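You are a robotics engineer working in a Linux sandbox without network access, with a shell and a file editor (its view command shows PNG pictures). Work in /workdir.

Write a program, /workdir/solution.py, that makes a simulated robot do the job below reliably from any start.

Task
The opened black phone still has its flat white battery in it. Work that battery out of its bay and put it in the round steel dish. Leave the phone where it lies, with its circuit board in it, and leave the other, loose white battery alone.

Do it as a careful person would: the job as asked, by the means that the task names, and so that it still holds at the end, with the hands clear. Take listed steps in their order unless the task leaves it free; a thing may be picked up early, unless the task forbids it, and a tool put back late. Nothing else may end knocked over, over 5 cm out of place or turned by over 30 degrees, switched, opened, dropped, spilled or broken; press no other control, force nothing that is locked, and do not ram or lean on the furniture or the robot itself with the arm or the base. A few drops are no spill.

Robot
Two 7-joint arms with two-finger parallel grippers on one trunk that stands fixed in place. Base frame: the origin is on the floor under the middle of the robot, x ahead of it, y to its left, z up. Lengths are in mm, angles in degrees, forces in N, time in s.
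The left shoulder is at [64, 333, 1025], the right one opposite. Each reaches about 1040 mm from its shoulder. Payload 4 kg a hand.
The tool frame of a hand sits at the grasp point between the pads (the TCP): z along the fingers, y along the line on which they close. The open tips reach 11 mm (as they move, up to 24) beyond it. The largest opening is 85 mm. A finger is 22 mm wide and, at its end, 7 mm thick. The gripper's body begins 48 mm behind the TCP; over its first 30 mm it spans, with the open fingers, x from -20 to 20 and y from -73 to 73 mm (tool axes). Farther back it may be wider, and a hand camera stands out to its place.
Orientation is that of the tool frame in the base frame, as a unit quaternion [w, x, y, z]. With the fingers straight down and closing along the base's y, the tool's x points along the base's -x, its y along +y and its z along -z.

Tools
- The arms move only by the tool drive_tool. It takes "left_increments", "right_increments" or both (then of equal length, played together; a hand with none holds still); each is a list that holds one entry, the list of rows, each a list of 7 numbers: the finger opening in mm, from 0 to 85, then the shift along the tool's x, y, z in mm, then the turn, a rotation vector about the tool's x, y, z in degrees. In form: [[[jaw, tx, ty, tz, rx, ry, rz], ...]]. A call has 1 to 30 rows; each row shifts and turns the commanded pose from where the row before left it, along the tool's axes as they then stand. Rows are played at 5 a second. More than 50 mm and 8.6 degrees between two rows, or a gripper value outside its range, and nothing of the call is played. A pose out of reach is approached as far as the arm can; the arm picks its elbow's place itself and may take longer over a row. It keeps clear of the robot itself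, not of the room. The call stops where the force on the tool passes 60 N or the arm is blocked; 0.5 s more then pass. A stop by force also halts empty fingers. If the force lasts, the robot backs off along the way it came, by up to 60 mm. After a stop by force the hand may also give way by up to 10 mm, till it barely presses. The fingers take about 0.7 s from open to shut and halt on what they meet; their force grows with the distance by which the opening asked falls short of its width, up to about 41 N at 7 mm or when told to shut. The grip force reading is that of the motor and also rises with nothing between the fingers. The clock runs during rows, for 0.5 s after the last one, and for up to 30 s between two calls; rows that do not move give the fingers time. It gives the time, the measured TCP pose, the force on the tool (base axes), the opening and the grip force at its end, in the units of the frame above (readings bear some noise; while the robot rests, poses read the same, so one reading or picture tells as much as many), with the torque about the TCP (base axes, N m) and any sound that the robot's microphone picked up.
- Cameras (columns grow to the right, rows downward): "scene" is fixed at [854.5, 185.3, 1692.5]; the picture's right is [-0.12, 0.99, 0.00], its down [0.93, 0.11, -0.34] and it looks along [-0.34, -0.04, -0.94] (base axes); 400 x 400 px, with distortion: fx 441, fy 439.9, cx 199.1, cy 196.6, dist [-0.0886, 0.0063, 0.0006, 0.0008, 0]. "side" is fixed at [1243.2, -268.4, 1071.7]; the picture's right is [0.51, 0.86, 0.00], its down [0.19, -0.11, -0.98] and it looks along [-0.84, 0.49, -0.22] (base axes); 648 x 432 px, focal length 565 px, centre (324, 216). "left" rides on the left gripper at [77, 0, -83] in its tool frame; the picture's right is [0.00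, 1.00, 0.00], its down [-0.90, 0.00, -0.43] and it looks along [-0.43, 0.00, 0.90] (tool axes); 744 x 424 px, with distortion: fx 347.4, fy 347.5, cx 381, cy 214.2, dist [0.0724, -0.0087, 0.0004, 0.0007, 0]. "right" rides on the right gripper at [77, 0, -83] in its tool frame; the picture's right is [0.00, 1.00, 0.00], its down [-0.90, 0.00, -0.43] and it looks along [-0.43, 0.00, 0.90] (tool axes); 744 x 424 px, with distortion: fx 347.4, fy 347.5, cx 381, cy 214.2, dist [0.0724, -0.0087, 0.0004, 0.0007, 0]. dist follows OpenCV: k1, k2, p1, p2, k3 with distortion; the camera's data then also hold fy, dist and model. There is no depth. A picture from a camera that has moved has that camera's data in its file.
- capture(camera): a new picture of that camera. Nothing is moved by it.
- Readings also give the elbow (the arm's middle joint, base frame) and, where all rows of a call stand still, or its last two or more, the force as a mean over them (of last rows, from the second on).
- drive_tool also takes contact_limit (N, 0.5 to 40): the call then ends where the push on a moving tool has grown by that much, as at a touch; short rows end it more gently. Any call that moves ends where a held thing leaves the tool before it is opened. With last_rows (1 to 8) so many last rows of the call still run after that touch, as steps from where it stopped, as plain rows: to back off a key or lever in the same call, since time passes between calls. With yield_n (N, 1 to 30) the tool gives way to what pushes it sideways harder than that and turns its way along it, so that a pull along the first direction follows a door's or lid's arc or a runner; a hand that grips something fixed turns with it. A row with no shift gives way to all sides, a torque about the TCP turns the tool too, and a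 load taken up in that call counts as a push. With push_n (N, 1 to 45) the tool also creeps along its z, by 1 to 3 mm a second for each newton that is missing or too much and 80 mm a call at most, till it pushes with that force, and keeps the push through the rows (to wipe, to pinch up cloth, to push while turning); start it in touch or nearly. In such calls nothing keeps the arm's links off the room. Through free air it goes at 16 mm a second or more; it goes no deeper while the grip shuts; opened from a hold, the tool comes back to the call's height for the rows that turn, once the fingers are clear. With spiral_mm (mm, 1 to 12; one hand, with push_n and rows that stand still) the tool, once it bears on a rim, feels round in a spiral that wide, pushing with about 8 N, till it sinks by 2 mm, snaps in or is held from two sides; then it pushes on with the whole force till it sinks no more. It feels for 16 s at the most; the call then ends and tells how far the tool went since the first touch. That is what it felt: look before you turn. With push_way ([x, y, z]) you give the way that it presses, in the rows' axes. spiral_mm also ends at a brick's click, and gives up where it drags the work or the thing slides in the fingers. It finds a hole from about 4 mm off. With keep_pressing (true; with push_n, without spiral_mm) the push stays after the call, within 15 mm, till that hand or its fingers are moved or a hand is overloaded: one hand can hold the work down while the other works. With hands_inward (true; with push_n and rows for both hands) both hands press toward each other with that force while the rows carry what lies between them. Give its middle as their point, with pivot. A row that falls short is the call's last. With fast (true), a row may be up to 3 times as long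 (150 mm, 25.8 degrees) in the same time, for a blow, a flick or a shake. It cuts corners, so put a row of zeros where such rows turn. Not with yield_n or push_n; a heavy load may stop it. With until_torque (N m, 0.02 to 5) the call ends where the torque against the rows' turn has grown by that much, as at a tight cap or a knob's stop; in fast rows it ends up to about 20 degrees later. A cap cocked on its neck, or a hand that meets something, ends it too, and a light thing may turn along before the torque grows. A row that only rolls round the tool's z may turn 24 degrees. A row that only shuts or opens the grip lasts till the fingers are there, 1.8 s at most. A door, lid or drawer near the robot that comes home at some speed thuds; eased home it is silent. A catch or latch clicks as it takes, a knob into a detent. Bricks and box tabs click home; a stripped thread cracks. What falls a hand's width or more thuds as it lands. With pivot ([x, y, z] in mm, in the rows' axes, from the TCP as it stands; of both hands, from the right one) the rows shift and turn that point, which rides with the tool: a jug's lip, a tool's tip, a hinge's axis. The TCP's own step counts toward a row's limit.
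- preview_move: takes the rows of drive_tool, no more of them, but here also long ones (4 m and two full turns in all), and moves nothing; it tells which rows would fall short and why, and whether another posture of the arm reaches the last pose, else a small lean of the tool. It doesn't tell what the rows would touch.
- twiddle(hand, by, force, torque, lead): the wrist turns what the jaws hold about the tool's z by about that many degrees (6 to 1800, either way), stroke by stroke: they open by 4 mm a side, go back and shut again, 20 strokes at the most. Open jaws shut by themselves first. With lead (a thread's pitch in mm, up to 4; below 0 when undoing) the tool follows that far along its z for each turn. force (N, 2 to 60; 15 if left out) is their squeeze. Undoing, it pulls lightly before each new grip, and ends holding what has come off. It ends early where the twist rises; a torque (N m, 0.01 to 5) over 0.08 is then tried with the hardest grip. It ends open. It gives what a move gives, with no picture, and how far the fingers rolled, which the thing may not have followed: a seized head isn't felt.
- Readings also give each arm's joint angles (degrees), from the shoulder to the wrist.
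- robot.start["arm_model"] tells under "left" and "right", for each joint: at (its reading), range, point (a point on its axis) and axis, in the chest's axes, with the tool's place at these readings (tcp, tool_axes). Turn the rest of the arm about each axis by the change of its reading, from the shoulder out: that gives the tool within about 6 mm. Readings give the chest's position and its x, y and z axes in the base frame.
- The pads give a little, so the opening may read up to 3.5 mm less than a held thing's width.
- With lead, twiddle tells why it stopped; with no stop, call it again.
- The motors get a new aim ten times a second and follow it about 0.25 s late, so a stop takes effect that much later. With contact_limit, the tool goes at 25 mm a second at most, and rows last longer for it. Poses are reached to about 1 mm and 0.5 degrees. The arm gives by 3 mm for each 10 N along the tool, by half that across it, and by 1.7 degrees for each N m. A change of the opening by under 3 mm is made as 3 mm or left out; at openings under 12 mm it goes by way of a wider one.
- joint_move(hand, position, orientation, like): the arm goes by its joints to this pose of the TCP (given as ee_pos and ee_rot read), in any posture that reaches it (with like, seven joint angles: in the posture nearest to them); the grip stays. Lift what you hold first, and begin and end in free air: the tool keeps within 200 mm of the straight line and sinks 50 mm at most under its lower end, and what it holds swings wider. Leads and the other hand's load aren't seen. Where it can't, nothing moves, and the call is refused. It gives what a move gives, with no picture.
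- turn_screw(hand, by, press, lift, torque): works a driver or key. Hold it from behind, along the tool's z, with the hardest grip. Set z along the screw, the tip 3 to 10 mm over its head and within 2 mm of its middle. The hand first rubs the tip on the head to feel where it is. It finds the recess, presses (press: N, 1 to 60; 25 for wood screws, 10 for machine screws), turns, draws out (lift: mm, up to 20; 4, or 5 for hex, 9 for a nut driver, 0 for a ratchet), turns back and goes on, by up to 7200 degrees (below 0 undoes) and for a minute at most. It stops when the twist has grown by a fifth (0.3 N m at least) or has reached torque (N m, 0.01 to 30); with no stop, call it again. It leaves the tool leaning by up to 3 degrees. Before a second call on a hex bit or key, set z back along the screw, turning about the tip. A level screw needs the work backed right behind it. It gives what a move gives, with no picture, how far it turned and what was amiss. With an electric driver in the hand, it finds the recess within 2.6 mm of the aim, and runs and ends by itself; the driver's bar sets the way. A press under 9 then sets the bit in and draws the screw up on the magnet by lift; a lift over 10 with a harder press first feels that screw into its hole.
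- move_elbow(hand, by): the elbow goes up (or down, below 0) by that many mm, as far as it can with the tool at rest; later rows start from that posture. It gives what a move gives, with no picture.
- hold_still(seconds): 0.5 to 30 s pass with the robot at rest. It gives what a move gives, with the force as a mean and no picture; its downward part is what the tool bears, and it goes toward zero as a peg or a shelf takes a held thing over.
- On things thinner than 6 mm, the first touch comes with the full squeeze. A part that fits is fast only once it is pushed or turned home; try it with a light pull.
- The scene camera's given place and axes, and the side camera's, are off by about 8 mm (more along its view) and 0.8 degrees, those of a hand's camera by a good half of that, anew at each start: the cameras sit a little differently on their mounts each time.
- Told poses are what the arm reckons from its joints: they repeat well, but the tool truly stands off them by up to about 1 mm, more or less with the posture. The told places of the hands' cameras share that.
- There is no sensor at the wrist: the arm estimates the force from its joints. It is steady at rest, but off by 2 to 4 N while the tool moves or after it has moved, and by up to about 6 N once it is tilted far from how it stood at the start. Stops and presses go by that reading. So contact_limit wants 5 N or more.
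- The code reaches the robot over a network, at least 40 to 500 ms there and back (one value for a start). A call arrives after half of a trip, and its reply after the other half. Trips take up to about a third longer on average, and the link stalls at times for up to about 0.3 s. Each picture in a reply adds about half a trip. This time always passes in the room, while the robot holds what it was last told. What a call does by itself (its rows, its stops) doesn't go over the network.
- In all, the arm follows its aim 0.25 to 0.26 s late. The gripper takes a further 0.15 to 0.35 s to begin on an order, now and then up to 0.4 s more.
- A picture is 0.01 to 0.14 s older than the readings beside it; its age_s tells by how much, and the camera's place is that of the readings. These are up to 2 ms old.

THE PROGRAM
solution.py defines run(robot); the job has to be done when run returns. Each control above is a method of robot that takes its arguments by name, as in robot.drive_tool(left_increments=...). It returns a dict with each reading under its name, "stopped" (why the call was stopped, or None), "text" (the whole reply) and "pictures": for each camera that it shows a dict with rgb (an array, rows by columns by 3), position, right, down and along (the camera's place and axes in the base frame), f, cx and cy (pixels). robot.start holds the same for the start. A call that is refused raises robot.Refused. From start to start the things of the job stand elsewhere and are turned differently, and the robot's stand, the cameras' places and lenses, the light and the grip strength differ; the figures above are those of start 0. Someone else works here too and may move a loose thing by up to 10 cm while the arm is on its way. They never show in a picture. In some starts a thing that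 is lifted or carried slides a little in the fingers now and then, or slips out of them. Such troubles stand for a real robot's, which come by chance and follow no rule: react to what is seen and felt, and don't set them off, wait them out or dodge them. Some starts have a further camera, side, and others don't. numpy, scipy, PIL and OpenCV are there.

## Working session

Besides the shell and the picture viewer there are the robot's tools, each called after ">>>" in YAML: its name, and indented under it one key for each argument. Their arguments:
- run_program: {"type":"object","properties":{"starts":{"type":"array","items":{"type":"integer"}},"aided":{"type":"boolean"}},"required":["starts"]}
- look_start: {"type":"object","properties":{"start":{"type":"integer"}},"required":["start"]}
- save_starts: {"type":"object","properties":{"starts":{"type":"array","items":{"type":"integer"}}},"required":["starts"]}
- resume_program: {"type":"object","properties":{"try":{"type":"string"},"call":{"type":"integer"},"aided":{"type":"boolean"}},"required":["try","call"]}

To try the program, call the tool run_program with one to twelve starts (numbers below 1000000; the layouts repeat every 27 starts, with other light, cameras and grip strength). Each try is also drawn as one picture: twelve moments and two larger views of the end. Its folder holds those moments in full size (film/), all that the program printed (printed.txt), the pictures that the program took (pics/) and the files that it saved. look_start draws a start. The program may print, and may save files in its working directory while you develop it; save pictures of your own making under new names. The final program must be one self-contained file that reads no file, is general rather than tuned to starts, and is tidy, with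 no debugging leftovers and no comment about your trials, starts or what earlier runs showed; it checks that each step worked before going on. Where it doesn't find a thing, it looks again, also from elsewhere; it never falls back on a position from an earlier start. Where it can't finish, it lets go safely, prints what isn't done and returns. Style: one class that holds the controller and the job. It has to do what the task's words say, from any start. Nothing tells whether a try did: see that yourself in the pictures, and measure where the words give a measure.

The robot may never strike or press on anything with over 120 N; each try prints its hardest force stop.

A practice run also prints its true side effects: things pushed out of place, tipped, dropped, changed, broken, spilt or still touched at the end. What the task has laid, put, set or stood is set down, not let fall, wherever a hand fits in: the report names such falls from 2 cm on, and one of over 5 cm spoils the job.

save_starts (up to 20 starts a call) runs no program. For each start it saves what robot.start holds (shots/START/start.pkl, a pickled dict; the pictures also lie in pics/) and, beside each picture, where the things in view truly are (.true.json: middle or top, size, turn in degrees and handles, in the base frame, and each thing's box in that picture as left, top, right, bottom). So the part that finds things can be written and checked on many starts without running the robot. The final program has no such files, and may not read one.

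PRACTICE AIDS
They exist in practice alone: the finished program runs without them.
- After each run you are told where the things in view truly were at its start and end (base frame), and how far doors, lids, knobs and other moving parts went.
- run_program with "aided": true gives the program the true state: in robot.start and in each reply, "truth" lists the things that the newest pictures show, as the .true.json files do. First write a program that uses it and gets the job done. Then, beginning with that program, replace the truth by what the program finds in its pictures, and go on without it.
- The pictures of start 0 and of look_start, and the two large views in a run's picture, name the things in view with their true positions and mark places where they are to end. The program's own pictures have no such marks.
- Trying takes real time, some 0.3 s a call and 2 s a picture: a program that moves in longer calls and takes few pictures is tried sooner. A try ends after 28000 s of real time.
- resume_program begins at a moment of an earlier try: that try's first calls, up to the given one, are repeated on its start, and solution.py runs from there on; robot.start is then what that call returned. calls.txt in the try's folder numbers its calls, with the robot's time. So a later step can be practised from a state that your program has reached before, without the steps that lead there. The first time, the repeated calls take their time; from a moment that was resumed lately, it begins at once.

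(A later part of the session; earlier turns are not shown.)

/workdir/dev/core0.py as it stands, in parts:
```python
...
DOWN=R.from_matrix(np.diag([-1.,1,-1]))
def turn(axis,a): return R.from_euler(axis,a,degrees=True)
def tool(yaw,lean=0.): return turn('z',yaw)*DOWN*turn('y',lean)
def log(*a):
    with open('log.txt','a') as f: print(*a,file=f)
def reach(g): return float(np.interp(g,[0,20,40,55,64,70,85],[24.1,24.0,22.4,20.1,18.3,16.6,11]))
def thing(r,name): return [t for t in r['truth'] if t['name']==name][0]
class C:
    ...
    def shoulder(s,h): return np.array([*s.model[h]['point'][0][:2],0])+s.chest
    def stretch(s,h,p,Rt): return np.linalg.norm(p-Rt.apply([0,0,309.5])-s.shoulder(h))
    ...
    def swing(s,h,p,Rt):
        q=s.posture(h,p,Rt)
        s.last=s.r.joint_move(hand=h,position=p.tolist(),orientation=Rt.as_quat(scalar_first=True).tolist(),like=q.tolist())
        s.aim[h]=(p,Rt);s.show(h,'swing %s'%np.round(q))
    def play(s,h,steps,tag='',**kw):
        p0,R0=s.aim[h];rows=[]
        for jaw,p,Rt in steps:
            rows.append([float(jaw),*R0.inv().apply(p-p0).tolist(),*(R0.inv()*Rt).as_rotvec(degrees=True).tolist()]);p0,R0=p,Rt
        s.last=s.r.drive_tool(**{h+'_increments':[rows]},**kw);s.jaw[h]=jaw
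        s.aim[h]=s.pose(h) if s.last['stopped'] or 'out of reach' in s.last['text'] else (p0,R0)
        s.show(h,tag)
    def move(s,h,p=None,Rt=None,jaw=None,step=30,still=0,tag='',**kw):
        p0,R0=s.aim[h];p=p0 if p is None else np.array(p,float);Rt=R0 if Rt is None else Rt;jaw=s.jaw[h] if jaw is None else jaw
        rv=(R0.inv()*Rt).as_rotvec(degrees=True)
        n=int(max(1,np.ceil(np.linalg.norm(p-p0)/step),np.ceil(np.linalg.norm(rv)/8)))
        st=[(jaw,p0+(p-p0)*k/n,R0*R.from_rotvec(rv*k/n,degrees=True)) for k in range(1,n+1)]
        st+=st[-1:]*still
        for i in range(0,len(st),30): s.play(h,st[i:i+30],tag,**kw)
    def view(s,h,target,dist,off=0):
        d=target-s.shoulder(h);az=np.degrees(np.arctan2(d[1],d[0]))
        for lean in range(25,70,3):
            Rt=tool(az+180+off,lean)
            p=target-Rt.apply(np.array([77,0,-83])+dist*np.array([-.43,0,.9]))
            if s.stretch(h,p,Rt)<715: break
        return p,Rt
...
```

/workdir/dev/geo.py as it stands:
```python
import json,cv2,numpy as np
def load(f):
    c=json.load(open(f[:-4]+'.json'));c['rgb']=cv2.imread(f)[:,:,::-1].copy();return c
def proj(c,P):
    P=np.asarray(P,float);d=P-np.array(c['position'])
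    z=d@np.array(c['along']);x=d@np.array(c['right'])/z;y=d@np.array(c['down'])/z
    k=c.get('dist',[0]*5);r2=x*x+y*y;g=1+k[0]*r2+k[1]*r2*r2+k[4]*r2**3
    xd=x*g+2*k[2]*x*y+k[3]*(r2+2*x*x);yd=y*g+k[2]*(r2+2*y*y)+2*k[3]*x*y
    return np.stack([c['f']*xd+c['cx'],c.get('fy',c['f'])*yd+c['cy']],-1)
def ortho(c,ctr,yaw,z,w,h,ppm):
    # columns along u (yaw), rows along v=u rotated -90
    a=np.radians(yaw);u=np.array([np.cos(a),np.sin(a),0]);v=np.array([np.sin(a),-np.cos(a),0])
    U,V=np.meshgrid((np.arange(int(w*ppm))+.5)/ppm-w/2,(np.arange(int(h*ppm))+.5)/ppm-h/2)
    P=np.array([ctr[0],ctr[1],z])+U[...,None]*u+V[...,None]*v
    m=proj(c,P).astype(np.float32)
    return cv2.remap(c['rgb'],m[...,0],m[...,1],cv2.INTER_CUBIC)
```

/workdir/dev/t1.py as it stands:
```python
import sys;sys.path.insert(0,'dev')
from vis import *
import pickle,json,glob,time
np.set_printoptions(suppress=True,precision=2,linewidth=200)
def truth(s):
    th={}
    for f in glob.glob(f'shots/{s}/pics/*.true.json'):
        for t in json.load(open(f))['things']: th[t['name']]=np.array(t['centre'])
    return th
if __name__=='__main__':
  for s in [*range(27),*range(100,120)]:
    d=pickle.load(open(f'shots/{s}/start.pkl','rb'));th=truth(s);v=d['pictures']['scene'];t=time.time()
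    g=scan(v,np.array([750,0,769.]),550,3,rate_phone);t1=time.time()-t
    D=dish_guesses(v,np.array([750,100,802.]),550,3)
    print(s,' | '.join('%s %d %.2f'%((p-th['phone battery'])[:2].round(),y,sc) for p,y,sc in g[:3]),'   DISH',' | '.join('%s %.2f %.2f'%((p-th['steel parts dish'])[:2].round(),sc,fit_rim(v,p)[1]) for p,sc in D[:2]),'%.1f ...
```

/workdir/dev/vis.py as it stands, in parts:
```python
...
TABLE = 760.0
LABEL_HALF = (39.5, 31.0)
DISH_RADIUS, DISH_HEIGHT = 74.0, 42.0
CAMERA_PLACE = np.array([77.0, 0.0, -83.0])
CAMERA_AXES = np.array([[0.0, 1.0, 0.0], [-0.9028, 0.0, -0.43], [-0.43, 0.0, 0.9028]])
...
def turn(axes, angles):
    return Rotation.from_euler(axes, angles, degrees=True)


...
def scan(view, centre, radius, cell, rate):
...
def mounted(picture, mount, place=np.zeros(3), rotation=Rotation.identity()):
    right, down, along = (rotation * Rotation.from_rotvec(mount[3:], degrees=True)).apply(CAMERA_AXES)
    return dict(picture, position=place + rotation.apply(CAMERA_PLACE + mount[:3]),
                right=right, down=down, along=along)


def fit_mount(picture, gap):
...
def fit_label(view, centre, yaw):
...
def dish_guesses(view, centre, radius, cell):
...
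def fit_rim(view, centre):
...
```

```bash
cd /workdir && cat > dev/t2.py <<'E'
import sys;sys.path.insert(0,'dev')
from t1 import *
from geo import load
def corrected(c,m):
    A=np.array([c['right'],c['down'],c['along']]);Rt=Rotation.from_matrix(A.T@CAMERA_AXES)
    return mounted(c,m,np.array(c['position'])-Rt.apply(CAMERA_PLACE),Rt)
if __name__=='__main__':
  for s in(0,2,9,13,19,20,25):
    th=truth(s);B=th['phone battery']+[0,-2,2];D=th['steel parts dish']+[0,0,21]
    for f in sorted(glob.glob(f'runs/012_start{s}/pics/*_[lr]*.png')):
        n=f.split('/')[-1][:3]
        if n=='000':continue
        c=load(f);c['position']=np.array(c['position']);gap=68.4 if n in('009','011') else 85.15
        t=time.time();m,sup=fit_mount(c,gap);t1=time.time()-t;v=corrected(c,m)
        if int(n)<12:
            t=time.time();g=scan(v,B+[30,-20,0],130,1,rate_label);t2=time.time()-t
            pose,su=fit_label(v,g[0][0],g[0][1])
            print(s,n,m,'%.2f'%sup,' | '.join('%s %d %.2f'%((p-B)[:2].round(),y,sc) for p,y,sc in g[:2]),'  ',pose-np.r_[B,88,0,0],np.array(su),'%.1f %.1f'%(t1,t2))
        else:
            g=dish_guesses(v,D+[30,-20,0],150,2);p,su=fit_rim(v,g[0][0])
            print(s,n,m,'%.2f'%sup,' | '.join('%s %.2f'%((p-D)[:2].round(),sc) for p,sc in g[:2]),'  ',p-D,'%.2f'%su)
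E
python dev/t2.py
```

```text
0 004 [ 0.68  0.47 -7.63 -0.12  0.22 -0.18] 0.97 [ 2. -1.] 87 0.77 | [-130. -184.] 105 0.07    [ 0.67 -0.69 -1.77  0.43 -0.12  0.02] [0.9  0.65 0.97] 0.4 0.8
0 006 [ 0.7   0.2  -7.62 -0.15  0.22 -0.32] 0.94 [1. 0.] 90 0.78 | [ -67. -114.] 144 0.01    [ 0.29 -0.6  -1.    0.52  0.05 -0.03] [0.92 0.68 0.99] 0.2 0.6
0 009 [ 1.48  0.41 -7.05 -0.17 -0.26 -0.18] 0.99 [0. 0.] 90 0.93 | [-167.  -53.] 15 0.08    [ 0.42  0.02 -0.73  0.41  0.6   0.28] [0.93 0.68 0.99] 0.2 0.7
0 011 [ 1.87  0.64 -6.96 -0.09 -0.48 -0.1 ] 0.89 [1. 0.] 90 0.87    [ 0.48 -0.22 -0.59  0.4   0.32  0.22] [0.88 0.64 0.94] 0.2 0.7
0 016 [ 1.02 -0.05 -7.41 -0.22 -0.01 -0.42] 0.96 [2. 0.] 0.83 | [-126. -134.] 0.24    [ 0.21 -0.46  5.32] 1.00
0 018 [ 1.08  0.33 -7.38 -0.13 -0.04 -0.26] 0.94 [2. 0.] 0.71 | [ 30. 198.] 0.06    [ 0.13 -0.44  3.17] 1.00
2 004 [ 1.22 -1.54  0.02  0.2  -0.1  -0.39] 0.94 [ 1. -1.] 90 0.79 | [-159.  -59.] 3 0.25    [-0.01 -1.28 -1.85  0.52 -0.37 -0.  ] [0.85 0.64 0.92] 0.2 0.6
2 006 [ 1.3  -1.74  0.04  0.19 -0.16 -0.49] 0.94 [ 1. -1.] 90 0.75    [-0.29 -1.15 -1.05  0.5   0.08  0.08] [0.85 0.69 0.96] 0.2 0.6
2 009 [ 1.35 -1.4  -0.    0.2  -0.09 -0.31] 0.96 [ 1. -1.] 90 0.97 | [-157.   61.] 0 0.65    [-0.53 -1.11 -0.56  0.44  0.79 -0.06] [0.91 0.71 0.95] 0.2 0.7
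2 011 [ 1.6  -1.49  0.15  0.21 -0.28 -0.37] 0.90 [ 1. -1.] 90 0.88    [-0.21 -0.73 -0.69  0.49  0.26 -0.14] [0.9  0.61 0.9 ] 0.3 0.7
2 016 [ 1.18 -1.61 -0.05  0.21 -0.06 -0.43] 0.96 [ 0. -2.] 0.85 | [ -82. -188.] 0.29    [ 0.17 -1.01  4.92] 0.99
2 018 [ 1.34 -1.68  0.11  0.19 -0.2  -0.45] 0.97 [ 2. -2.] 0.78 | [ 20. 166.] 0.19    [-0.18 -1.08  2.47] 0.99
9 004 [-4.61  2.01  1.67 -0.25 -0.06 -0.09] 0.94 [-2. -2.] 90 0.64 | [-164.  171.] 0 0.52    [-1.45 -2.06 -3.7   0.51 -0.02 -0.01] [0.99 0.6  1.  ] 0.2 0.7
9 006 [-4.84  2.19  1.56 -0.2   0.12 -0.02] 0.98 [ 0. -1.] 90 0.61 | [  7. 130.] 177 0.00    [-1.5  -1.93 -2.56  0.58  0.2  -0.33] [0.96 0.66 0.6 ] 0.3 0.7
9 009 [-4.68  2.14  1.43 -0.22  0.13 -0.06] 0.98 [-2. -1.] 90 0.80 | [-157.  -27.] 0 0.73    [-1.33 -1.98 -0.99  0.39 -1.51  0.38] [1.   0.63 1.  ] 0.2 0.6
9 011 [-4.79  2.16  1.41 -0.2   0.19 -0.06] 0.94 [ 0. -1.] 90 0.88 | [77. 21.] 87 0.00    [-1.07 -2.17 -1.25  0.55 -1.01  0.17] [1.   0.52 1.  ] 0.2 0.6
9 018 [ 1.64  3.92  0.93 -0.1   0.47 -0.31] 0.93 [ 4. -2.] 0.55 | [-112. -112.] 0.21    [-0.53 -1.74  4.59] 0.79
9 020 [ 1.6   4.01  0.93 -0.05  0.5  -0.28] 0.95 [ 4. -2.] 0.55 | [-110.  -78.] 0.14    [-0.64 -1.82  2.02] 0.80
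13 004 [-4.72  0.16 -0.4   0.01  0.1  -0.1 ] 0.97 [ 2. -1.] 87 0.74 | [-162.  176.] 0 0.26    [ 0.5  -1.02 -2.    0.35 -0.12 -0.21] [0.78 0.66 0.9 ] 0.2 0.6
13 006 [-4.79  0.07 -0.48  0.    0.16 -0.15] 0.96 [ 2. -1.] 87 0.71 | [-84.  82.] 90 0.02    [ 0.45 -1.37 -1.31  0.34 -0.18 -0.39] [0.81 0.73 0.96] 0.2 0.6
13 009 [-4.61  0.14 -0.52  0.01  0.14 -0.12] 0.99 [ 2. -1.] 87 0.73 | [-159.  -39.] 0 0.70    [ 0.23 -1.49 -0.8   0.39 -0.89 -0.05] [0.84 0.75 0.95] 0.2 0.7
13 011 [-4.78  0.09 -0.6  -0.02  0.26 -0.13] 0.92 [ 2. -1.] 90 0.86 | [81. 14.] 84 0.00    [ 0.3  -1.48 -0.82  0.35 -0.94 -0.21] [0.89 0.61 0.99] 0.2 0.6
13 018 [ 2.04 -4.14  0.13 -0.35  0.05 -0.04] 0.95 [0. 0.] 0.86 | [-142. -134.] 0.17    [0.31 0.39 5.17] 0.99
13 020 [ 2.18 -4.12  0.18 -0.33 -0.05 -0.04] 0.94 [2. 0.] 0.84 | [-110. -120.] 0.05    [0.03 0.21 3.26] 0.98
19 004 [ 2.56 -2.43 -1.33  0.04  0.31 -0.02] 0.94 [0. 0.] 90 0.67 | [-162.  140.] 0 0.43    [-0.23 -0.68 -2.5   0.47 -0.19 -0.04] [0.74 0.53 0.79] 0.3 0.7
19 006 [ 2.45 -2.3  -1.45  0.07  0.4   0.03] 0.97 [0. 0.] 90 0.64 | [-40. 157.] 24 0.00    [-0.85 -0.74 -1.33  0.37 -0.19 -0.08] [0.8  0.67 0.93] 0.2 0.7
19 009 [ 2.51 -2.38 -1.56  0.04  0.48  0.01] 0.99 [0. 0.] 90 0.84 | [-158.  -64.] 0 0.65    [-0.97 -0.67 -1.32  0.42 -1.03  0.06] [0.83 0.53 0.93] 0.2 0.7
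19 011 [ 2.43 -2.43 -1.53  0.02  0.52 -0.01] 1.00 [0. 0.] 90 0.83 | [77. 24.] 90 0.00    [-0.92 -1.37 -1.42  0.47 -0.71 -0.27] [0.96 0.48 1.  ] 0.3 0.7
19 018 [ 8.38  1.2  -6.45 -0.21 -0.04 -0.04] 0.98 [ 0. -2.] 0.81 | [-160.  -80.] 0.12    [ 0.59 -0.78  5.54] 0.99
19 020 [ 8.38  1.62 -6.41 -0.14 -0.06  0.14] 0.97 [ 2. -2.] 0.73    [ 0.15 -0.52  3.06] 1.00
20 004 [ 2.88 -5.07 -2.53  0.45  0.01 -0.16] 0.96 [ 2. -2.] 87 0.73 | [-161.  -25.] 0 0.24    [ 0.57 -1.79 -1.57  0.49 -0.22 -0.08] [0.92 0.66 0.95] 0.2 0.7
20 006 [ 3.04 -4.88 -2.43  0.52 -0.1  -0.11] 0.93 [ 1. -1.] 90 0.70    [-0.18 -1.28 -1.17  0.46 -0.23  0.09] [0.92 0.73 0.99] 0.3 0.7
20 009 [ 3.26 -4.88 -2.45  0.46 -0.14 -0.07] 0.98 [ 1. -1.] 90 0.91 | [-156.   43.] 0 0.70    [-0.26 -0.9  -0.53  0.53  0.77  0.07] [0.94 0.69 0.96] 0.2 0.7
20 011 [ 3.47 -4.79 -2.3   0.49 -0.29 -0.04] 0.99 [ 1. -1.] 90 0.80    [-0.53 -0.79 -0.3   0.48  0.42  0.02] [0.92 0.62 0.91] 0.2 0.7
20 016 [ 3.33 -4.87 -2.2   0.51 -0.33 -0.1 ] 0.96 [0. 0.] 0.79 | [ 94. 176.] 0.21    [-0.21 -0.56  5.26] 1.00
20 018 [ 3.38 -4.84 -2.2   0.53 -0.36 -0.08] 0.96 [2. 0.] 0.69 | [ 38. 166.] 0.19    [-0.33 -0.86  3.03] 1.00
25 004 [ 0.18  3.07 -4.85 -0.18  0.27 -0.21] 0.98 [1. 0.] 90 0.72 | [-157.  174.] 0 0.33    [ 2.26 -0.19 -1.23  0.38  0.15 -0.13] [0.81 0.57 0.91] 0.2 0.7
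25 006 [ 0.2   3.06 -4.89 -0.21  0.27 -0.2 ] 0.95 [3. 0.] 87 0.72 | [-85.  88.] 87 0.00    [ 1.66 -0.24 -0.45  0.31 -0.09 -0.34] [0.85 0.67 0.96] 0.2 0.7
25 009 [ 0.29  3.15 -4.94 -0.18  0.31 -0.17] 0.97 [3. 0.] 87 0.76 | [-157.  -53.] 0 0.71    [ 1.7  -0.41 -0.07  0.21 -0.71 -0.17] [0.93 0.62 0.97] 0.3 0.7
25 011 [ 0.39  3.08 -4.99 -0.2   0.27 -0.19] 0.96 [3. 0.] 90 0.87 | [82. 21.] 75 0.00    [ 1.63 -0.36 -0.14  0.27 -0.53 -0.23] [0.96 0.51 1.  ] 0.2 0.7
25 018 [ 6.87 -1.39 -7.17 -0.07 -0.12  0.03] 0.98 [ 2. -2.] 0.95 | [ 54. 160.] 0.36    [-0.13 -0.39  5.44] 1.00
25 020 [ 6.71 -1.42 -7.32 -0.05  0.01  0.01] 0.99 [ 2. -2.] 0.87 | [ 52. 158.] 0.39    [ 0.3  -0.61  3.58] 1.00
```

```bash
cd /workdir && sed -i 's/LABEL_HALF = (39.5, 31.0)/LABEL_HALF = (39.25, 30.9)/; s/DISH_RADIUS, DISH_HEIGHT = 74.0, 42.0/DISH_RADIUS, DISH_HEIGHT = 75.2, 42.0/' dev/vis.py && python - <<'E'
s=open('/workdir/dev/core0.py').read()
a=s.index('DOWN=')
s="R=Rotation\nnp.set_printoptions(suppress=True,precision=2,linewidth=200)\n"+s[a:]
s=s.replace("def turn(axis,a): return R.from_euler(axis,a,degrees=True)\n","")
s+='''    def look(s,h):
        r=s.r.capture(camera=h);pic=r['pictures'][h];s.truth=r.get('truth',[])
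        m,sup=fit_mount(pic,s.last[h+'_finger_gap'])
        return mounted(pic,m,*s.pose(h))
    def tr(s):
        return [(t['name'][-7:],t['centre'],t['yaw'],t['tilt']) for t in s.truth if t['name'] in('phone battery','opened phone')]
    def battery(s,h,near,yaw=None,radius=60):
        v=s.look(h)
        if yaw is None:
            p,yaw,_=scan(v,near,radius,1,rate_label)[0]
        else: p=near
        pose,su=fit_label(v,p,yaw)
        log('   seen',pose,np.array(su),s.tr())
        return pose
'''
open('/workdir/dev/core1.py','w').write(s)
E
cat > dev/x1.py <<'E'
def run(robot):
    c=C(robot)
    B=np.array(thing(robot.start,'phone battery')['centre'])+[0,0,2.]
    h=min(c.aim,key=lambda h:np.linalg.norm(B-c.shoulder(h)))
    c.swing(h,*c.view(h,B,200));c.move(h,still=1)
    b=c.battery(h,B)
    base=-92 if h=='right' else 88
    def target(b,lean,up,gap=68):
        yaw=base+(b[3]-base+90)%180-90
        Rt=tool(yaw,lean)
        return b[:3]+[0,0,up]-Rt.apply([-11 if lean>2 else 0,0,reach(gap)]),Rt
    for need in range(0,40):
        if c.stretch(h,*target(b,need,14))<731:break
    out=[]
    for lean,press,seq in VARIANTS:
        lean=max(lean,need)
        log('=== lean',lean,'press',press,seq)
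        p,Rt=target(b,lean,12);c.move(h,p,Rt,68,still=1)
        b=c.battery(h,b[:3],radius=25)
        p,Rt=target(b,lean,4);err=c.pose(h)[0]-c.aim[h][0]
        c.move(h,p-err,Rt,68,still=1);pz=p[2]-4
        c.move(h,c.aim[h][0]-[0,0,12],step=2,contact_limit=6,tag='touch')
        depth=pz-c.pose(h)[0][2];lat=Rt.inv().apply(c.pose(h)[0]-p)[1]
        p0=c.pose(h)[0];p1=np.r_[p[:2]-err[:2],p0[2]-press]
        c.move(h,p1,Rt,still=1,tag='press');F=c.last[h+'_contact_force'][2]
        top=np.r_[p1[:2],p0[2]+6]
        c.play(h,[(j,p1,Rt) for j in seq]+[(seq[-1],top,Rt)]*3,tag='lift')
        g1=c.last[h+'_finger_gap'];st=c.last['stopped']
        if not st: c.move(h,still=9,tag='hold')
        g2=c.last[h+'_finger_gap'];st2=c.last['stopped'];gf=c.last[h+'_grip_force']
        c.look(h);log('   ',c.tr());z=[t[1][2] for t in c.tr()]
        out.append('lean %d press %.1f %s: depth %.1f lat %.1f F %.1f gap %.1f %.1f (%.0f N) %s %s z %s'%(lean,press,seq,depth,lat,F,g1,g2,gf,bool(st),bool(st2),z))
        if not st2: c.move(h,np.r_[p1[:2],p0[2]+.5],still=1)
        c.move(h,jaw=68,still=2)
    log('\n'.join('R '+o for o in out))
E
mk(){ cat dev/vis.py dev/core1.py > solution.py; echo "$2" >> solution.py; cat $1 >> solution.py; }
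mk dev/x1.py "VARIANTS=[(0,p,s) for s in ([65,65,62,62],[61,61,61]) for p in (5,3,1.5)]+[(l,p,[65,65,62,62]) for l in (8,16) for p in (5,3)]"
```

```text
(no output)
```

>>> run_program:
  starts: [25,20,0]
  aided: true

```text
start 25: the program ran to its end; ended at 114 s after 83 calls; force stops 0; side effects: none; picture: runs/014_start25/film.png
truly, at the start (base frame, mm): phone battery middle [673.0, -183.0, 767.0], turned -92.0 degrees; steel parts dish middle [941.0, 60.0, 781.0], turned 92.0 degrees; camera gasket middle [682.0, -24.0, 763.0], turned -58.0 degrees; sprung arm of the tweezers middle [656.0, -314.0, 767.0], turned to 4.2 degrees (shut 4.0, open 0.0); steel tweezers middle [657.0, -312.0, 763.0], turned 52.0 degrees
truly, at the end (base frame, mm): phone battery middle [678.0, -182.0, 767.0], turned -93.0 degrees; steel parts dish middle [941.0, 60.0, 781.0], turned 92.0 degrees; opened phone middle [679.0, -169.0, 765.0], turned -93.0 degrees; repair mat middle [725.0, -192.0, 762.0], turned -90.0 degrees; main board middle [681.0, -114.0, 766.0], turned -93.0 degrees; board screw middle [678.0, -111.0, 764.0], turned -93.0 degrees; power key middle [788.0, -121.0, 763.0], turned -142.0 degrees; cleaning brush middle [788.0, -250.0, 772.0], turned -118.0 degrees; speaker cover middle [753.0, -67.0, 763.0], turned -104.0 degrees; sprung arm of the tweezers middle [656.0, -314.0, 767.0], turned to 4.2 degrees (shut 4.0, open 0.0); fingerprint sensor middle [789.0, -98.0, 763.0], turned -94.0 degrees; pry tool middle [726.0, -307.0, 763.0], turned -126.0 degrees; steel tweezers middle [658.0, -312.0, 763.0], turned 52.0 degrees; camera gasket middle [682.0, -24.0, 763.0], turned -58.0 degrees; sim card middle [821.0, -112.0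, 762.0], turned -88.0 degrees; sim card middle [821.0, -91.0, 762.0], turned 3.0 degrees
truly, parts that move: sprung arm of the tweezers turns from 4 (shut) to 0 (open) degrees: 4.2 at the start, 4.2 to 4.2 on the way, 4.2 at the end; screwdriver swivel cap turns from 0 (shut) to 360 (open) degrees: -0 at the start, -0 to -0 on the way, -0 at the end

start 20: the program ran to its end; ended at 150 s after 103 calls; force stops 0; side effects: phone is still touched; picture: runs/014_start20/film.png
truly, at the start (base frame, mm): phone battery middle [673.0, 48.0, 767.0], turned -92.0 degrees; steel parts dish middle [721.0, 367.0, 781.0], turned -53.0 degrees; sprung arm of the tweezers middle [656.0, -83.0, 767.0], turned to 4.2 degrees (shut 4.0, open 0.0); steel tweezers middle [658.0, -81.0, 763.0], turned 52.0 degrees; opened phone middle [673.0, 61.0, 765.0], turned -92.0 degrees; pry tool middle [726.0, -76.0, 763.0], turned -126.0 degrees; main board middle [675.0, 116.0, 766.0], turned -92.0 degrees; repair mat middle [725.0, 39.0, 762.0], turned -90.0 degrees
truly, at the end (base frame, mm): phone battery middle [672.0, 48.0, 768.0], turned -92.0 degrees; steel parts dish middle [721.0, 367.0, 781.0], turned -53.0 degrees; opened phone middle [664.0, 61.0, 765.0], turned -94.0 degrees; repair mat middle [725.0, 39.0, 762.0], turned -90.0 degrees; main board middle [668.0, 116.0, 766.0], turned -94.0 degrees; sprung arm of the tweezers middle [656.0, -84.0, 767.0], turned to 4.2 degrees (shut 4.0, open 0.0); pry tool middle [726.0, -76.0, 763.0], turned -126.0 degrees; cleaning brush middle [788.0, -19.0, 772.0], turned -118.0 degrees; steel tweezers middle [658.0, -81.0, 763.0], turned 52.0 degrees; fingerprint sensor middle [789.0, 133.0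, 763.0], turned -94.0 degrees; speaker cover middle [753.0, 164.0, 763.0], turned -104.0 degrees; camera gasket middle [682.0, 207.0, 763.0], turned -58.0 degrees; sim card middle [820.0, 119.0, 762.0], turned -88.0 degrees; precision screwdriver middle [814.0, -59.0, 770.0], turned -119.0 degrees; sim card middle [820.0, 140.0, 762.0], turned 3.0 degrees; screwdriver swivel cap middle [784.0, -111.0, 770.0], turned to -0.0 degrees (shut 0.0, open 360.0)
truly, parts that move: sprung arm of the tweezers turns from 4 (shut) to 0 (open) degrees: 4.2 at the start, 4.2 to 4.2 on the way, 4.2 at the end; screwdriver swivel cap turns from 0 (shut) to 360 (open) degrees: -0 at the start, -0 to -0 on the way, -0 at the end

start 0: the program ran to its end; ended at 129 s after 93 calls; force stops 0; side effects: none; picture: runs/014_start0/film.png
truly, at the start (base frame, mm): phone battery middle [755.0, 34.0, 767.0], turned -92.0 degrees; steel parts dish middle [697.0, 360.0, 781.0], turned -168.0 degrees; sprung arm of the tweezers middle [738.0, -97.0, 767.0], turned to 4.2 degrees (shut 4.0, open 0.0); steel tweezers middle [740.0, -95.0, 763.0], turned 52.0 degrees
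truly, at the end (base frame, mm): phone battery middle [750.0, 33.0, 768.0], turned -92.0 degrees; steel parts dish middle [697.0, 360.0, 781.0], turned -168.0 degrees; opened phone middle [751.0, 48.0, 765.0], turned -93.0 degrees; repair mat middle [807.0, 25.0, 762.0], turned -90.0 degrees; main board middle [753.0, 103.0, 766.0], turned -93.0 degrees; sprung arm of the tweezers middle [738.0, -98.0, 767.0], turned to 4.2 degrees (shut 4.0, open 0.0); steel tweezers middle [740.0, -95.0, 763.0], turned 52.0 degrees; pry tool middle [808.0, -90.0, 763.0], turned -126.0 degrees; cleaning brush middle [870.0, -33.0, 772.0], turned -118.0 degrees; speaker cover middle [835.0, 150.0, 763.0], turned -104.0 degrees; fingerprint sensor middle [871.0, 119.0, 763.0], turned -94.0 degrees; camera gasket middle [764.0, 193.0, 763.0], turned -58.0 degrees; sim card middle [902.0, 105.0, 762.0], turned -88.0 degrees; precision screwdriver middle [896.0, -73.0, 770.0], turned -119.0 degrees; sim card middle [902.0, 126.0, 762.0], turned 3.0 degrees; screwdriver swivel cap middle [866.0, -125.0, 770.0], turned to -0.0 degrees (shut 0.0, open 360.0)
truly, parts that move: sprung arm of the tweezers turns from 4 (shut) to 0 (open) degrees: 4.2 at the start, 4.2 to 4.2 on the way, 4.2 at the end; screwdriver swivel cap turns from 0 (shut) to 360 (open) degrees: -0 at the start, -0 to -0 on the way, -0 at the end
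```

```bash
cd /workdir && grep -h '^R ' runs/014_start25/log.txt; echo; grep -h '^R ' runs/014_start20/log.txt; echo; grep -h '^R ' runs/014_start0/log.txt; sed 's/ q \[.*//' runs/014_start20/log.txt | cut -c1-230 | head -40
```

```text
R lean 0 press 5.0 [65, 65, 62, 62]: depth 2.9 lat 0.4 F 6.4 gap 67.2 67.2 (3 N) True True z [767.0, 765.0]
R lean 0 press 3.0 [65, 65, 62, 62]: depth 2.8 lat -0.4 F 5.0 gap 62.8 62.8 (0 N) True True z [767.0, 765.0]
R lean 0 press 1.5 [65, 65, 62, 62]: depth 2.1 lat 0.6 F 3.7 gap 61.9 61.9 (0 N) True True z [767.0, 765.0]
R lean 0 press 5.0 [61, 61, 61]: depth 2.8 lat 0.8 F 8.3 gap 61.6 61.6 (0 N) True True z [767.0, 765.0]
R lean 0 press 3.0 [61, 61, 61]: depth 2.7 lat 0.2 F 5.1 gap 62.4 62.4 (0 N) True True z [767.0, 765.0]
R lean 0 press 1.5 [61, 61, 61]: depth 2.6 lat 0.3 F 2.7 gap 57.1 57.1 (0 N) True True z [767.0, 765.0]
R lean 8 press 5.0 [65, 65, 62, 62]: depth 2.7 lat 0.0 F 6.2 gap 64.8 64.8 (2 N) True True z [767.0, 765.0]
R lean 8 press 3.0 [65, 65, 62, 62]: depth 3.4 lat 1.3 F 4.8 gap 64.8 64.8 (2 N) True True z [767.0, 765.0]
R lean 16 press 5.0 [65, 65, 62, 62]: depth 2.8 lat 0.4 F 8.6 gap 61.9 61.9 (0 N) True True z [767.0, 765.0]
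R lean 16 press 3.0 [65, 65, 62, 62]: depth 2.5 lat 0.1 F 4.5 gap 63.6 63.6 (0 N) True True z [767.0, 765.0]

R lean 0 press 5.0 [65, 65, 62, 62]: depth 3.1 lat -0.4 F 7.4 gap 62.9 62.9 (4 N) False False z [770.0, 765.0]
R lean 0 press 3.0 [65, 65, 62, 62]: depth 4.2 lat -0.8 F 2.8 gap 63.3 63.3 (24 N) False False z [772.0, 765.0]
R lean 0 press 1.5 [65, 65, 62, 62]: depth 4.4 lat -0.2 F 2.7 gap 63.3 63.3 (24 N) False False z [772.0, 765.0]
R lean 0 press 5.0 [61, 61, 61]: depth 4.7 lat -0.4 F 6.7 gap 63.3 63.3 (18 N) False False z [772.0, 765.0]
R lean 0 press 3.0 [61, 61, 61]: depth 4.3 lat -0.6 F 5.5 gap 63.3 63.3 (18 N) False False z [772.0, 765.0]
R lean 0 press 1.5 [61, 61, 61]: depth 5.1 lat -1.0 F 3.3 gap 63.3 63.3 (18 N) False False z [772.0, 765.0]
R lean 8 press 5.0 [65, 65, 62, 62]: depth 4.4 lat 0.0 F 4.3 gap 63.3 63.3 (2 N) False False z [774.0, 765.0]
R lean 8 press 3.0 [65, 65, 62, 62]: depth 6.6 lat 0.2 F 6.7 gap 63.3 63.3 (2 N) False False z [771.0, 765.0]
R lean 16 press 5.0 [65, 65, 62, 62]: depth 8.2 lat 0.7 F 8.5 gap 62.9 62.9 (2 N) False False z [774.0, 765.0]
R lean 16 press 3.0 [65, 65, 62, 62]: depth 7.2 lat -0.3 F 6.2 gap 63.3 63.3 (1 N) False False z [772.0, 765.0]

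R lean 19 press 5.0 [65, 65, 62, 62]: depth 3.5 lat -0.9 F 4.7 gap 62.8 62.8 (6 N) False False z [771.0, 765.0]
R lean 19 press 3.0 [65, 65, 62, 62]: depth 4.4 lat -0.6 F 4.5 gap 62.8 62.8 (1 N) True True z [767.0, 765.0]
R lean 19 press 1.5 [65, 65, 62, 62]: depth 3.2 lat -0.6 F 4.0 gap 62.8 62.8 (14 N) True True z [767.0, 765.0]
R lean 19 press 5.0 [61, 61, 61]: depth 3.1 lat -0.5 F 5.4 gap 62.8 62.8 (20 N) False False z [770.0, 765.0]
R lean 19 press 3.0 [61, 61, 61]: depth 5.9 lat -0.4 F 4.4 gap 62.8 62.8 (20 N) False False z [772.0, 765.0]
R lean 19 press 1.5 [61, 61, 61]: depth 4.1 lat -0.2 F 2.5 gap 62.8 62.8 (20 N) False False z [772.0, 765.0]
R lean 19 press 5.0 [65, 65, 62, 62]: depth 4.2 lat -0.3 F 4.8 gap 72.0 72.0 (0 N) True True z [768.0, 765.0]
R lean 19 press 3.0 [65, 65, 62, 62]: depth 3.9 lat -0.8 F 4.0 gap 62.8 62.8 (14 N) False False z [772.0, 765.0]
R lean 19 press 5.0 [65, 65, 62, 62]: depth 4.5 lat -0.4 F 6.3 gap 67.2 67.2 (2 N) True True z [768.0, 765.0]
R lean 19 press 3.0 [65, 65, 62, 62]: depth 4.7 lat -0.6 F 4.0 gap 62.0 62.0 (0 N) True True z [768.0, 765.0]
swing [25. 40. -0. 90. -0. 24.  0.] l t 7.8 [643.5  61.8 860.8] aim [643.17  61.72 860.72] eul [-155.41   24.83   -0.03] F [-0.4, 0.3, -0.5] T [0.01, -0.26, -0.01] gap 85.1 0.0  
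 l t 8.8 [643.4  61.8 860.8] aim [643.17  61.72 860.72] eul [-155.41   24.83   -0.03] F [-0.4, 0.4, -0.5] T [0.01, -0.26, -0.01] gap 85.1 0.1  
   seen [673.51  45.32 769.01  88.34   0.15   0.04] [0.93 0.75 0.96] [('battery', [673.0, 48.0, 767.0], -92.0, 0), ('d phone', [673.0, 61.0, 765.0], -92.0, 0)]
=== lean 0 press 5 [65, 65, 62, 62]
 l t 12.4 [674.   44.9 798.5] aim [673.51  45.32 798.17] eul [-88.38  -0.16  -0.  ] F [0.2, -1.6, 1.8] T [0.24, -0.11, -0.09] gap 68.4 0.0  
   seen [673.49  45.4  769.31  88.46   0.17  -0.19] [0.93 0.65 0.92] [('battery', [673.0, 48.0, 767.0], -92.0, 0), ('d phone', [673.0, 61.0, 765.0], -92.0, 0)]
 l t 14.0 [672.9  46.4 790.2] aim [673.    45.82 790.15] eul [-88.38  -0.16  -0.  ] F [-1.8, -0.4, -1.4] T [0.13, -0.26, 0.13] gap 68.4 0.0  
touch l t 16.0 [673.9  46.2 783.4] aim [673.9  46.2 783.4] eul [-88.38  -0.16  -0.  ] F [-0.5, -1.3, 1.9] T [0.39, -0.11, 0.06] gap 68.4 0.5 row 6 (left hand): the force on the tool cha 
press l t 17.1 [673.6  46.  783. ] aim [673.    45.82 778.4 ] eul [-88.38  -0.16   0.16] F [-0.8, 0.6, 7.4] T [0.38, -0.16, 0.06] gap 69.2 0.8  
lift l t 19.5 [671.9  45.2 788.5] aim [673.    45.82 789.4 ] eul [-88.38  -0.08  -0.08] F [-0.6, 0.8, -0.4] T [-0.13, -0.31, -0.14] gap 62.9 4.2  
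hold l t 22.2 [672.   45.2 788.5] aim [673.    45.82 789.4 ] eul [-88.38  -0.08  -0.08] F [-0.6, 0.8, -0.4] T [-0.13, -0.31, -0.13] gap 62.9 4.1  
    [('battery', [672.0, 47.0, 770.0], -92.0, 0), ('d phone', [672.0, 61.0, 765.0], -92.0, 0)]
 l t 23.7 [672.7  45.4 784.8] aim [673.    45.82 783.9 ] eul [-88.38   0.08   0.08] F [-1.7, -0.5, 2.0] T [-0.05, -0.61, -0.09] gap 63.3 5.1  
 l t 25.1 [672.4  45.4 783.5] aim [673.    45.82 783.9 ] eul [-88.38   0.08   0.08] F [-0.8, 0.5, -0.1] T [-0.12, -0.37, -0.04] gap 68.0 0.1  
=== lean 0 press 3 [65, 65, 62, 62]
 l t 26.2 [672.7  45.  798.7] aim [673.49  45.4  798.47] eul [-88.38   0.08   0.24] F [0.1, 0.6, 0.5] T [-0.11, -0.19, -0.12] gap 68.0 0.0  
   seen [671.79  45.29 770.21  88.08   0.32  -2.32] [0.93 0.64 0.93] [('battery', [671.0, 48.0, 768.0], -92.0, 2), ('d phone', [671.0, 61.0, 765.0], -92.0, 0)]
 l t 27.8 [671.9  45.8 791.1] aim [672.59  45.69 791.15] eul [-88.38   0.08   0.08] F [-0.6, -0.4, 0.9] T [0.02, -0.12, 0.08] gap 68.0 0.1  
touch l t 29.8 [672.6  45.6 783.2] aim [672.6  45.6 783.2] eul [-88.38   0.16   0.  ] F [0.5, -0.9, 3.0] T [0.22, 0.0, -0.02] gap 68.0 0.4 row 6 (left hand): the force on the tool cha 
press l t 30.9 [672.2  45.3 783. ] aim [672.59  45.69 780.2 ] eul [-87.89   0.08   0.08] F [2.0, 0.2, 2.8] T [0.0, 0.07, -0.08] gap 68.4 1.0  
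lift l t 33.7 [672.1  45.2 788.6] aim [672.59  45.69 789.2 ] eul [-87.73  -0.     0.16] F [-0.5, 0.1, 0.4] T [0.06, -0.18, -0.08] gap 63.3 24.5  
hold l t 36.4 [672.2  45.2 788.7] aim [672.59  45.69 789.2 ] eul [-87.73  -0.     0.16] F [-0.6, 0.1, 0.4] T [0.07, -0.18, -0.09] gap 63.3 24.3  
    [('battery', [672.0, 48.0, 772.0], -92.0, 2), ('d phone', [671.0, 61.0, 765.0], -92.0, 0)]
 l t 38.1 [672.2  44.8 784.9] aim [672.59  45.69 783.7 ] eul [-87.73  -0.     0.16] F [0.1, -0.2, 2.6] T [0.03, -0.1, -0.14] gap 63.3 24.4  
 l t 39.6 [672.2  45.8 783.5] aim [672.59  45.69 783.7 ] eul [-87.73  -0.     0.16] F [-1.0, -1.2, 0.8] T [0.19, -0.23, 0.04] gap 68.4 0.0  
=== lean 0 press 1.5 [65, 65, 62, 62]
 l t 40.6 [671.2  45.1 799.1] aim [671.79  45.29 799.38] eul [-87.73  -0.     0.16] F [0.3, 1.7, -0.2] T [-0.21, -0.08, -0.15] gap 68.4 0.0  
   seen [672.1   44.9  770.28  87.81   0.26  -2.08] [0.93 0.62 0.93] [('battery', [672.0, 48.0, 768.0], -92.0, 2), ('d phone', [671.0, 61.0, 765.0], -92.0, 0)]
 l t 42.2 [671.5  45.1 791.5] aim [672.69  45.09 791.72] eul [-87.73  -0.     0.16] F [1.4, -1.4, -0.8] T [0.18, 0.07, -0.06] gap 68.4 0.1  
touch l t 44.0 [672.3  44.5 783. ] aim [672.69  45.09 779.72] eul [-87.73  -0.     0.16] F [0.7, -0.9, 4.5] T [0.15, 0.17, 0.0] gap 68.8 1.3  
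press l t 45.1 [672.2  44.5 783.1] aim [672.69  45.09 781.5 ] eul [-87.73  -0.     0.16] F [1.3, -1.4, 2.7] T [0.23, 0.16, 0.0] gap 68.8 0.6  
lift l t 47.4 [671.5  44.7 788.5] aim [672.69  45.09 789.  ] eul [-87.49   0.17  -0.16] F [-0.4, 0.0, 0.7] T [0.03, -0.28, -0.2] gap 63.3 23.7  
hold l t 50.0 [671.6  44.7 788.7] aim [672.69  45.09 789.  ] eul [-87.49   0.17  -0.16] F [-0.4, -0.1, 0.7] T [0.03, -0.28, -0.2] gap 63.3 23.5  
    [('battery', [671.0, 47.0, 772.0], -92.0, 2), ('d phone', [671.0, 61.0, 765.0], -92.0, 0)]
 l t 51.5 [672.   44.5 784.7] aim [672.69  45.09 783.5 ] eul [-87.57   0.16   0.  ] F [-0.1, -1.2, 2.0] T [0.27, -0.2, -0.09] gap 63.3 23.5  
 l t 53.1 [671.5  44.9 783.4] aim [672.69  45.09 783.5 ] eul [-87.57   0.16   0.  ] F [-0.8, -0.9, 1.8] T [0.29, -0.27, -0.04] gap 68.4 0.1  
=== lean 0 press 5 [61, 61, 61]
 l t 54.1 [671.   45.3 799.6] aim [672.1   44.9  799.45] eul [-87.57   0.24   0.09] F [-1.6, -0.2, -0.2] T [0.1, -0.29, -0.03] gap 68.4 0.1  
   seen [671.82  44.76 770.5   87.61   0.35  -2.15] [0.94 0.64 0.94] [('battery', [672.0, 47.0, 768.0], -92.0, 2), ('d phone', [670.0, 61.0, 765.0], -92.0, 0)]
 l t 55.9 [671.7  44.2 791.5] aim [672.92  44.36 791.51] eul [-87.57   0.24   0.09] F [1.5, 0.4, -0.2] T [-0.03, 0.19, 0.0] gap 68.4 0.0  
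```

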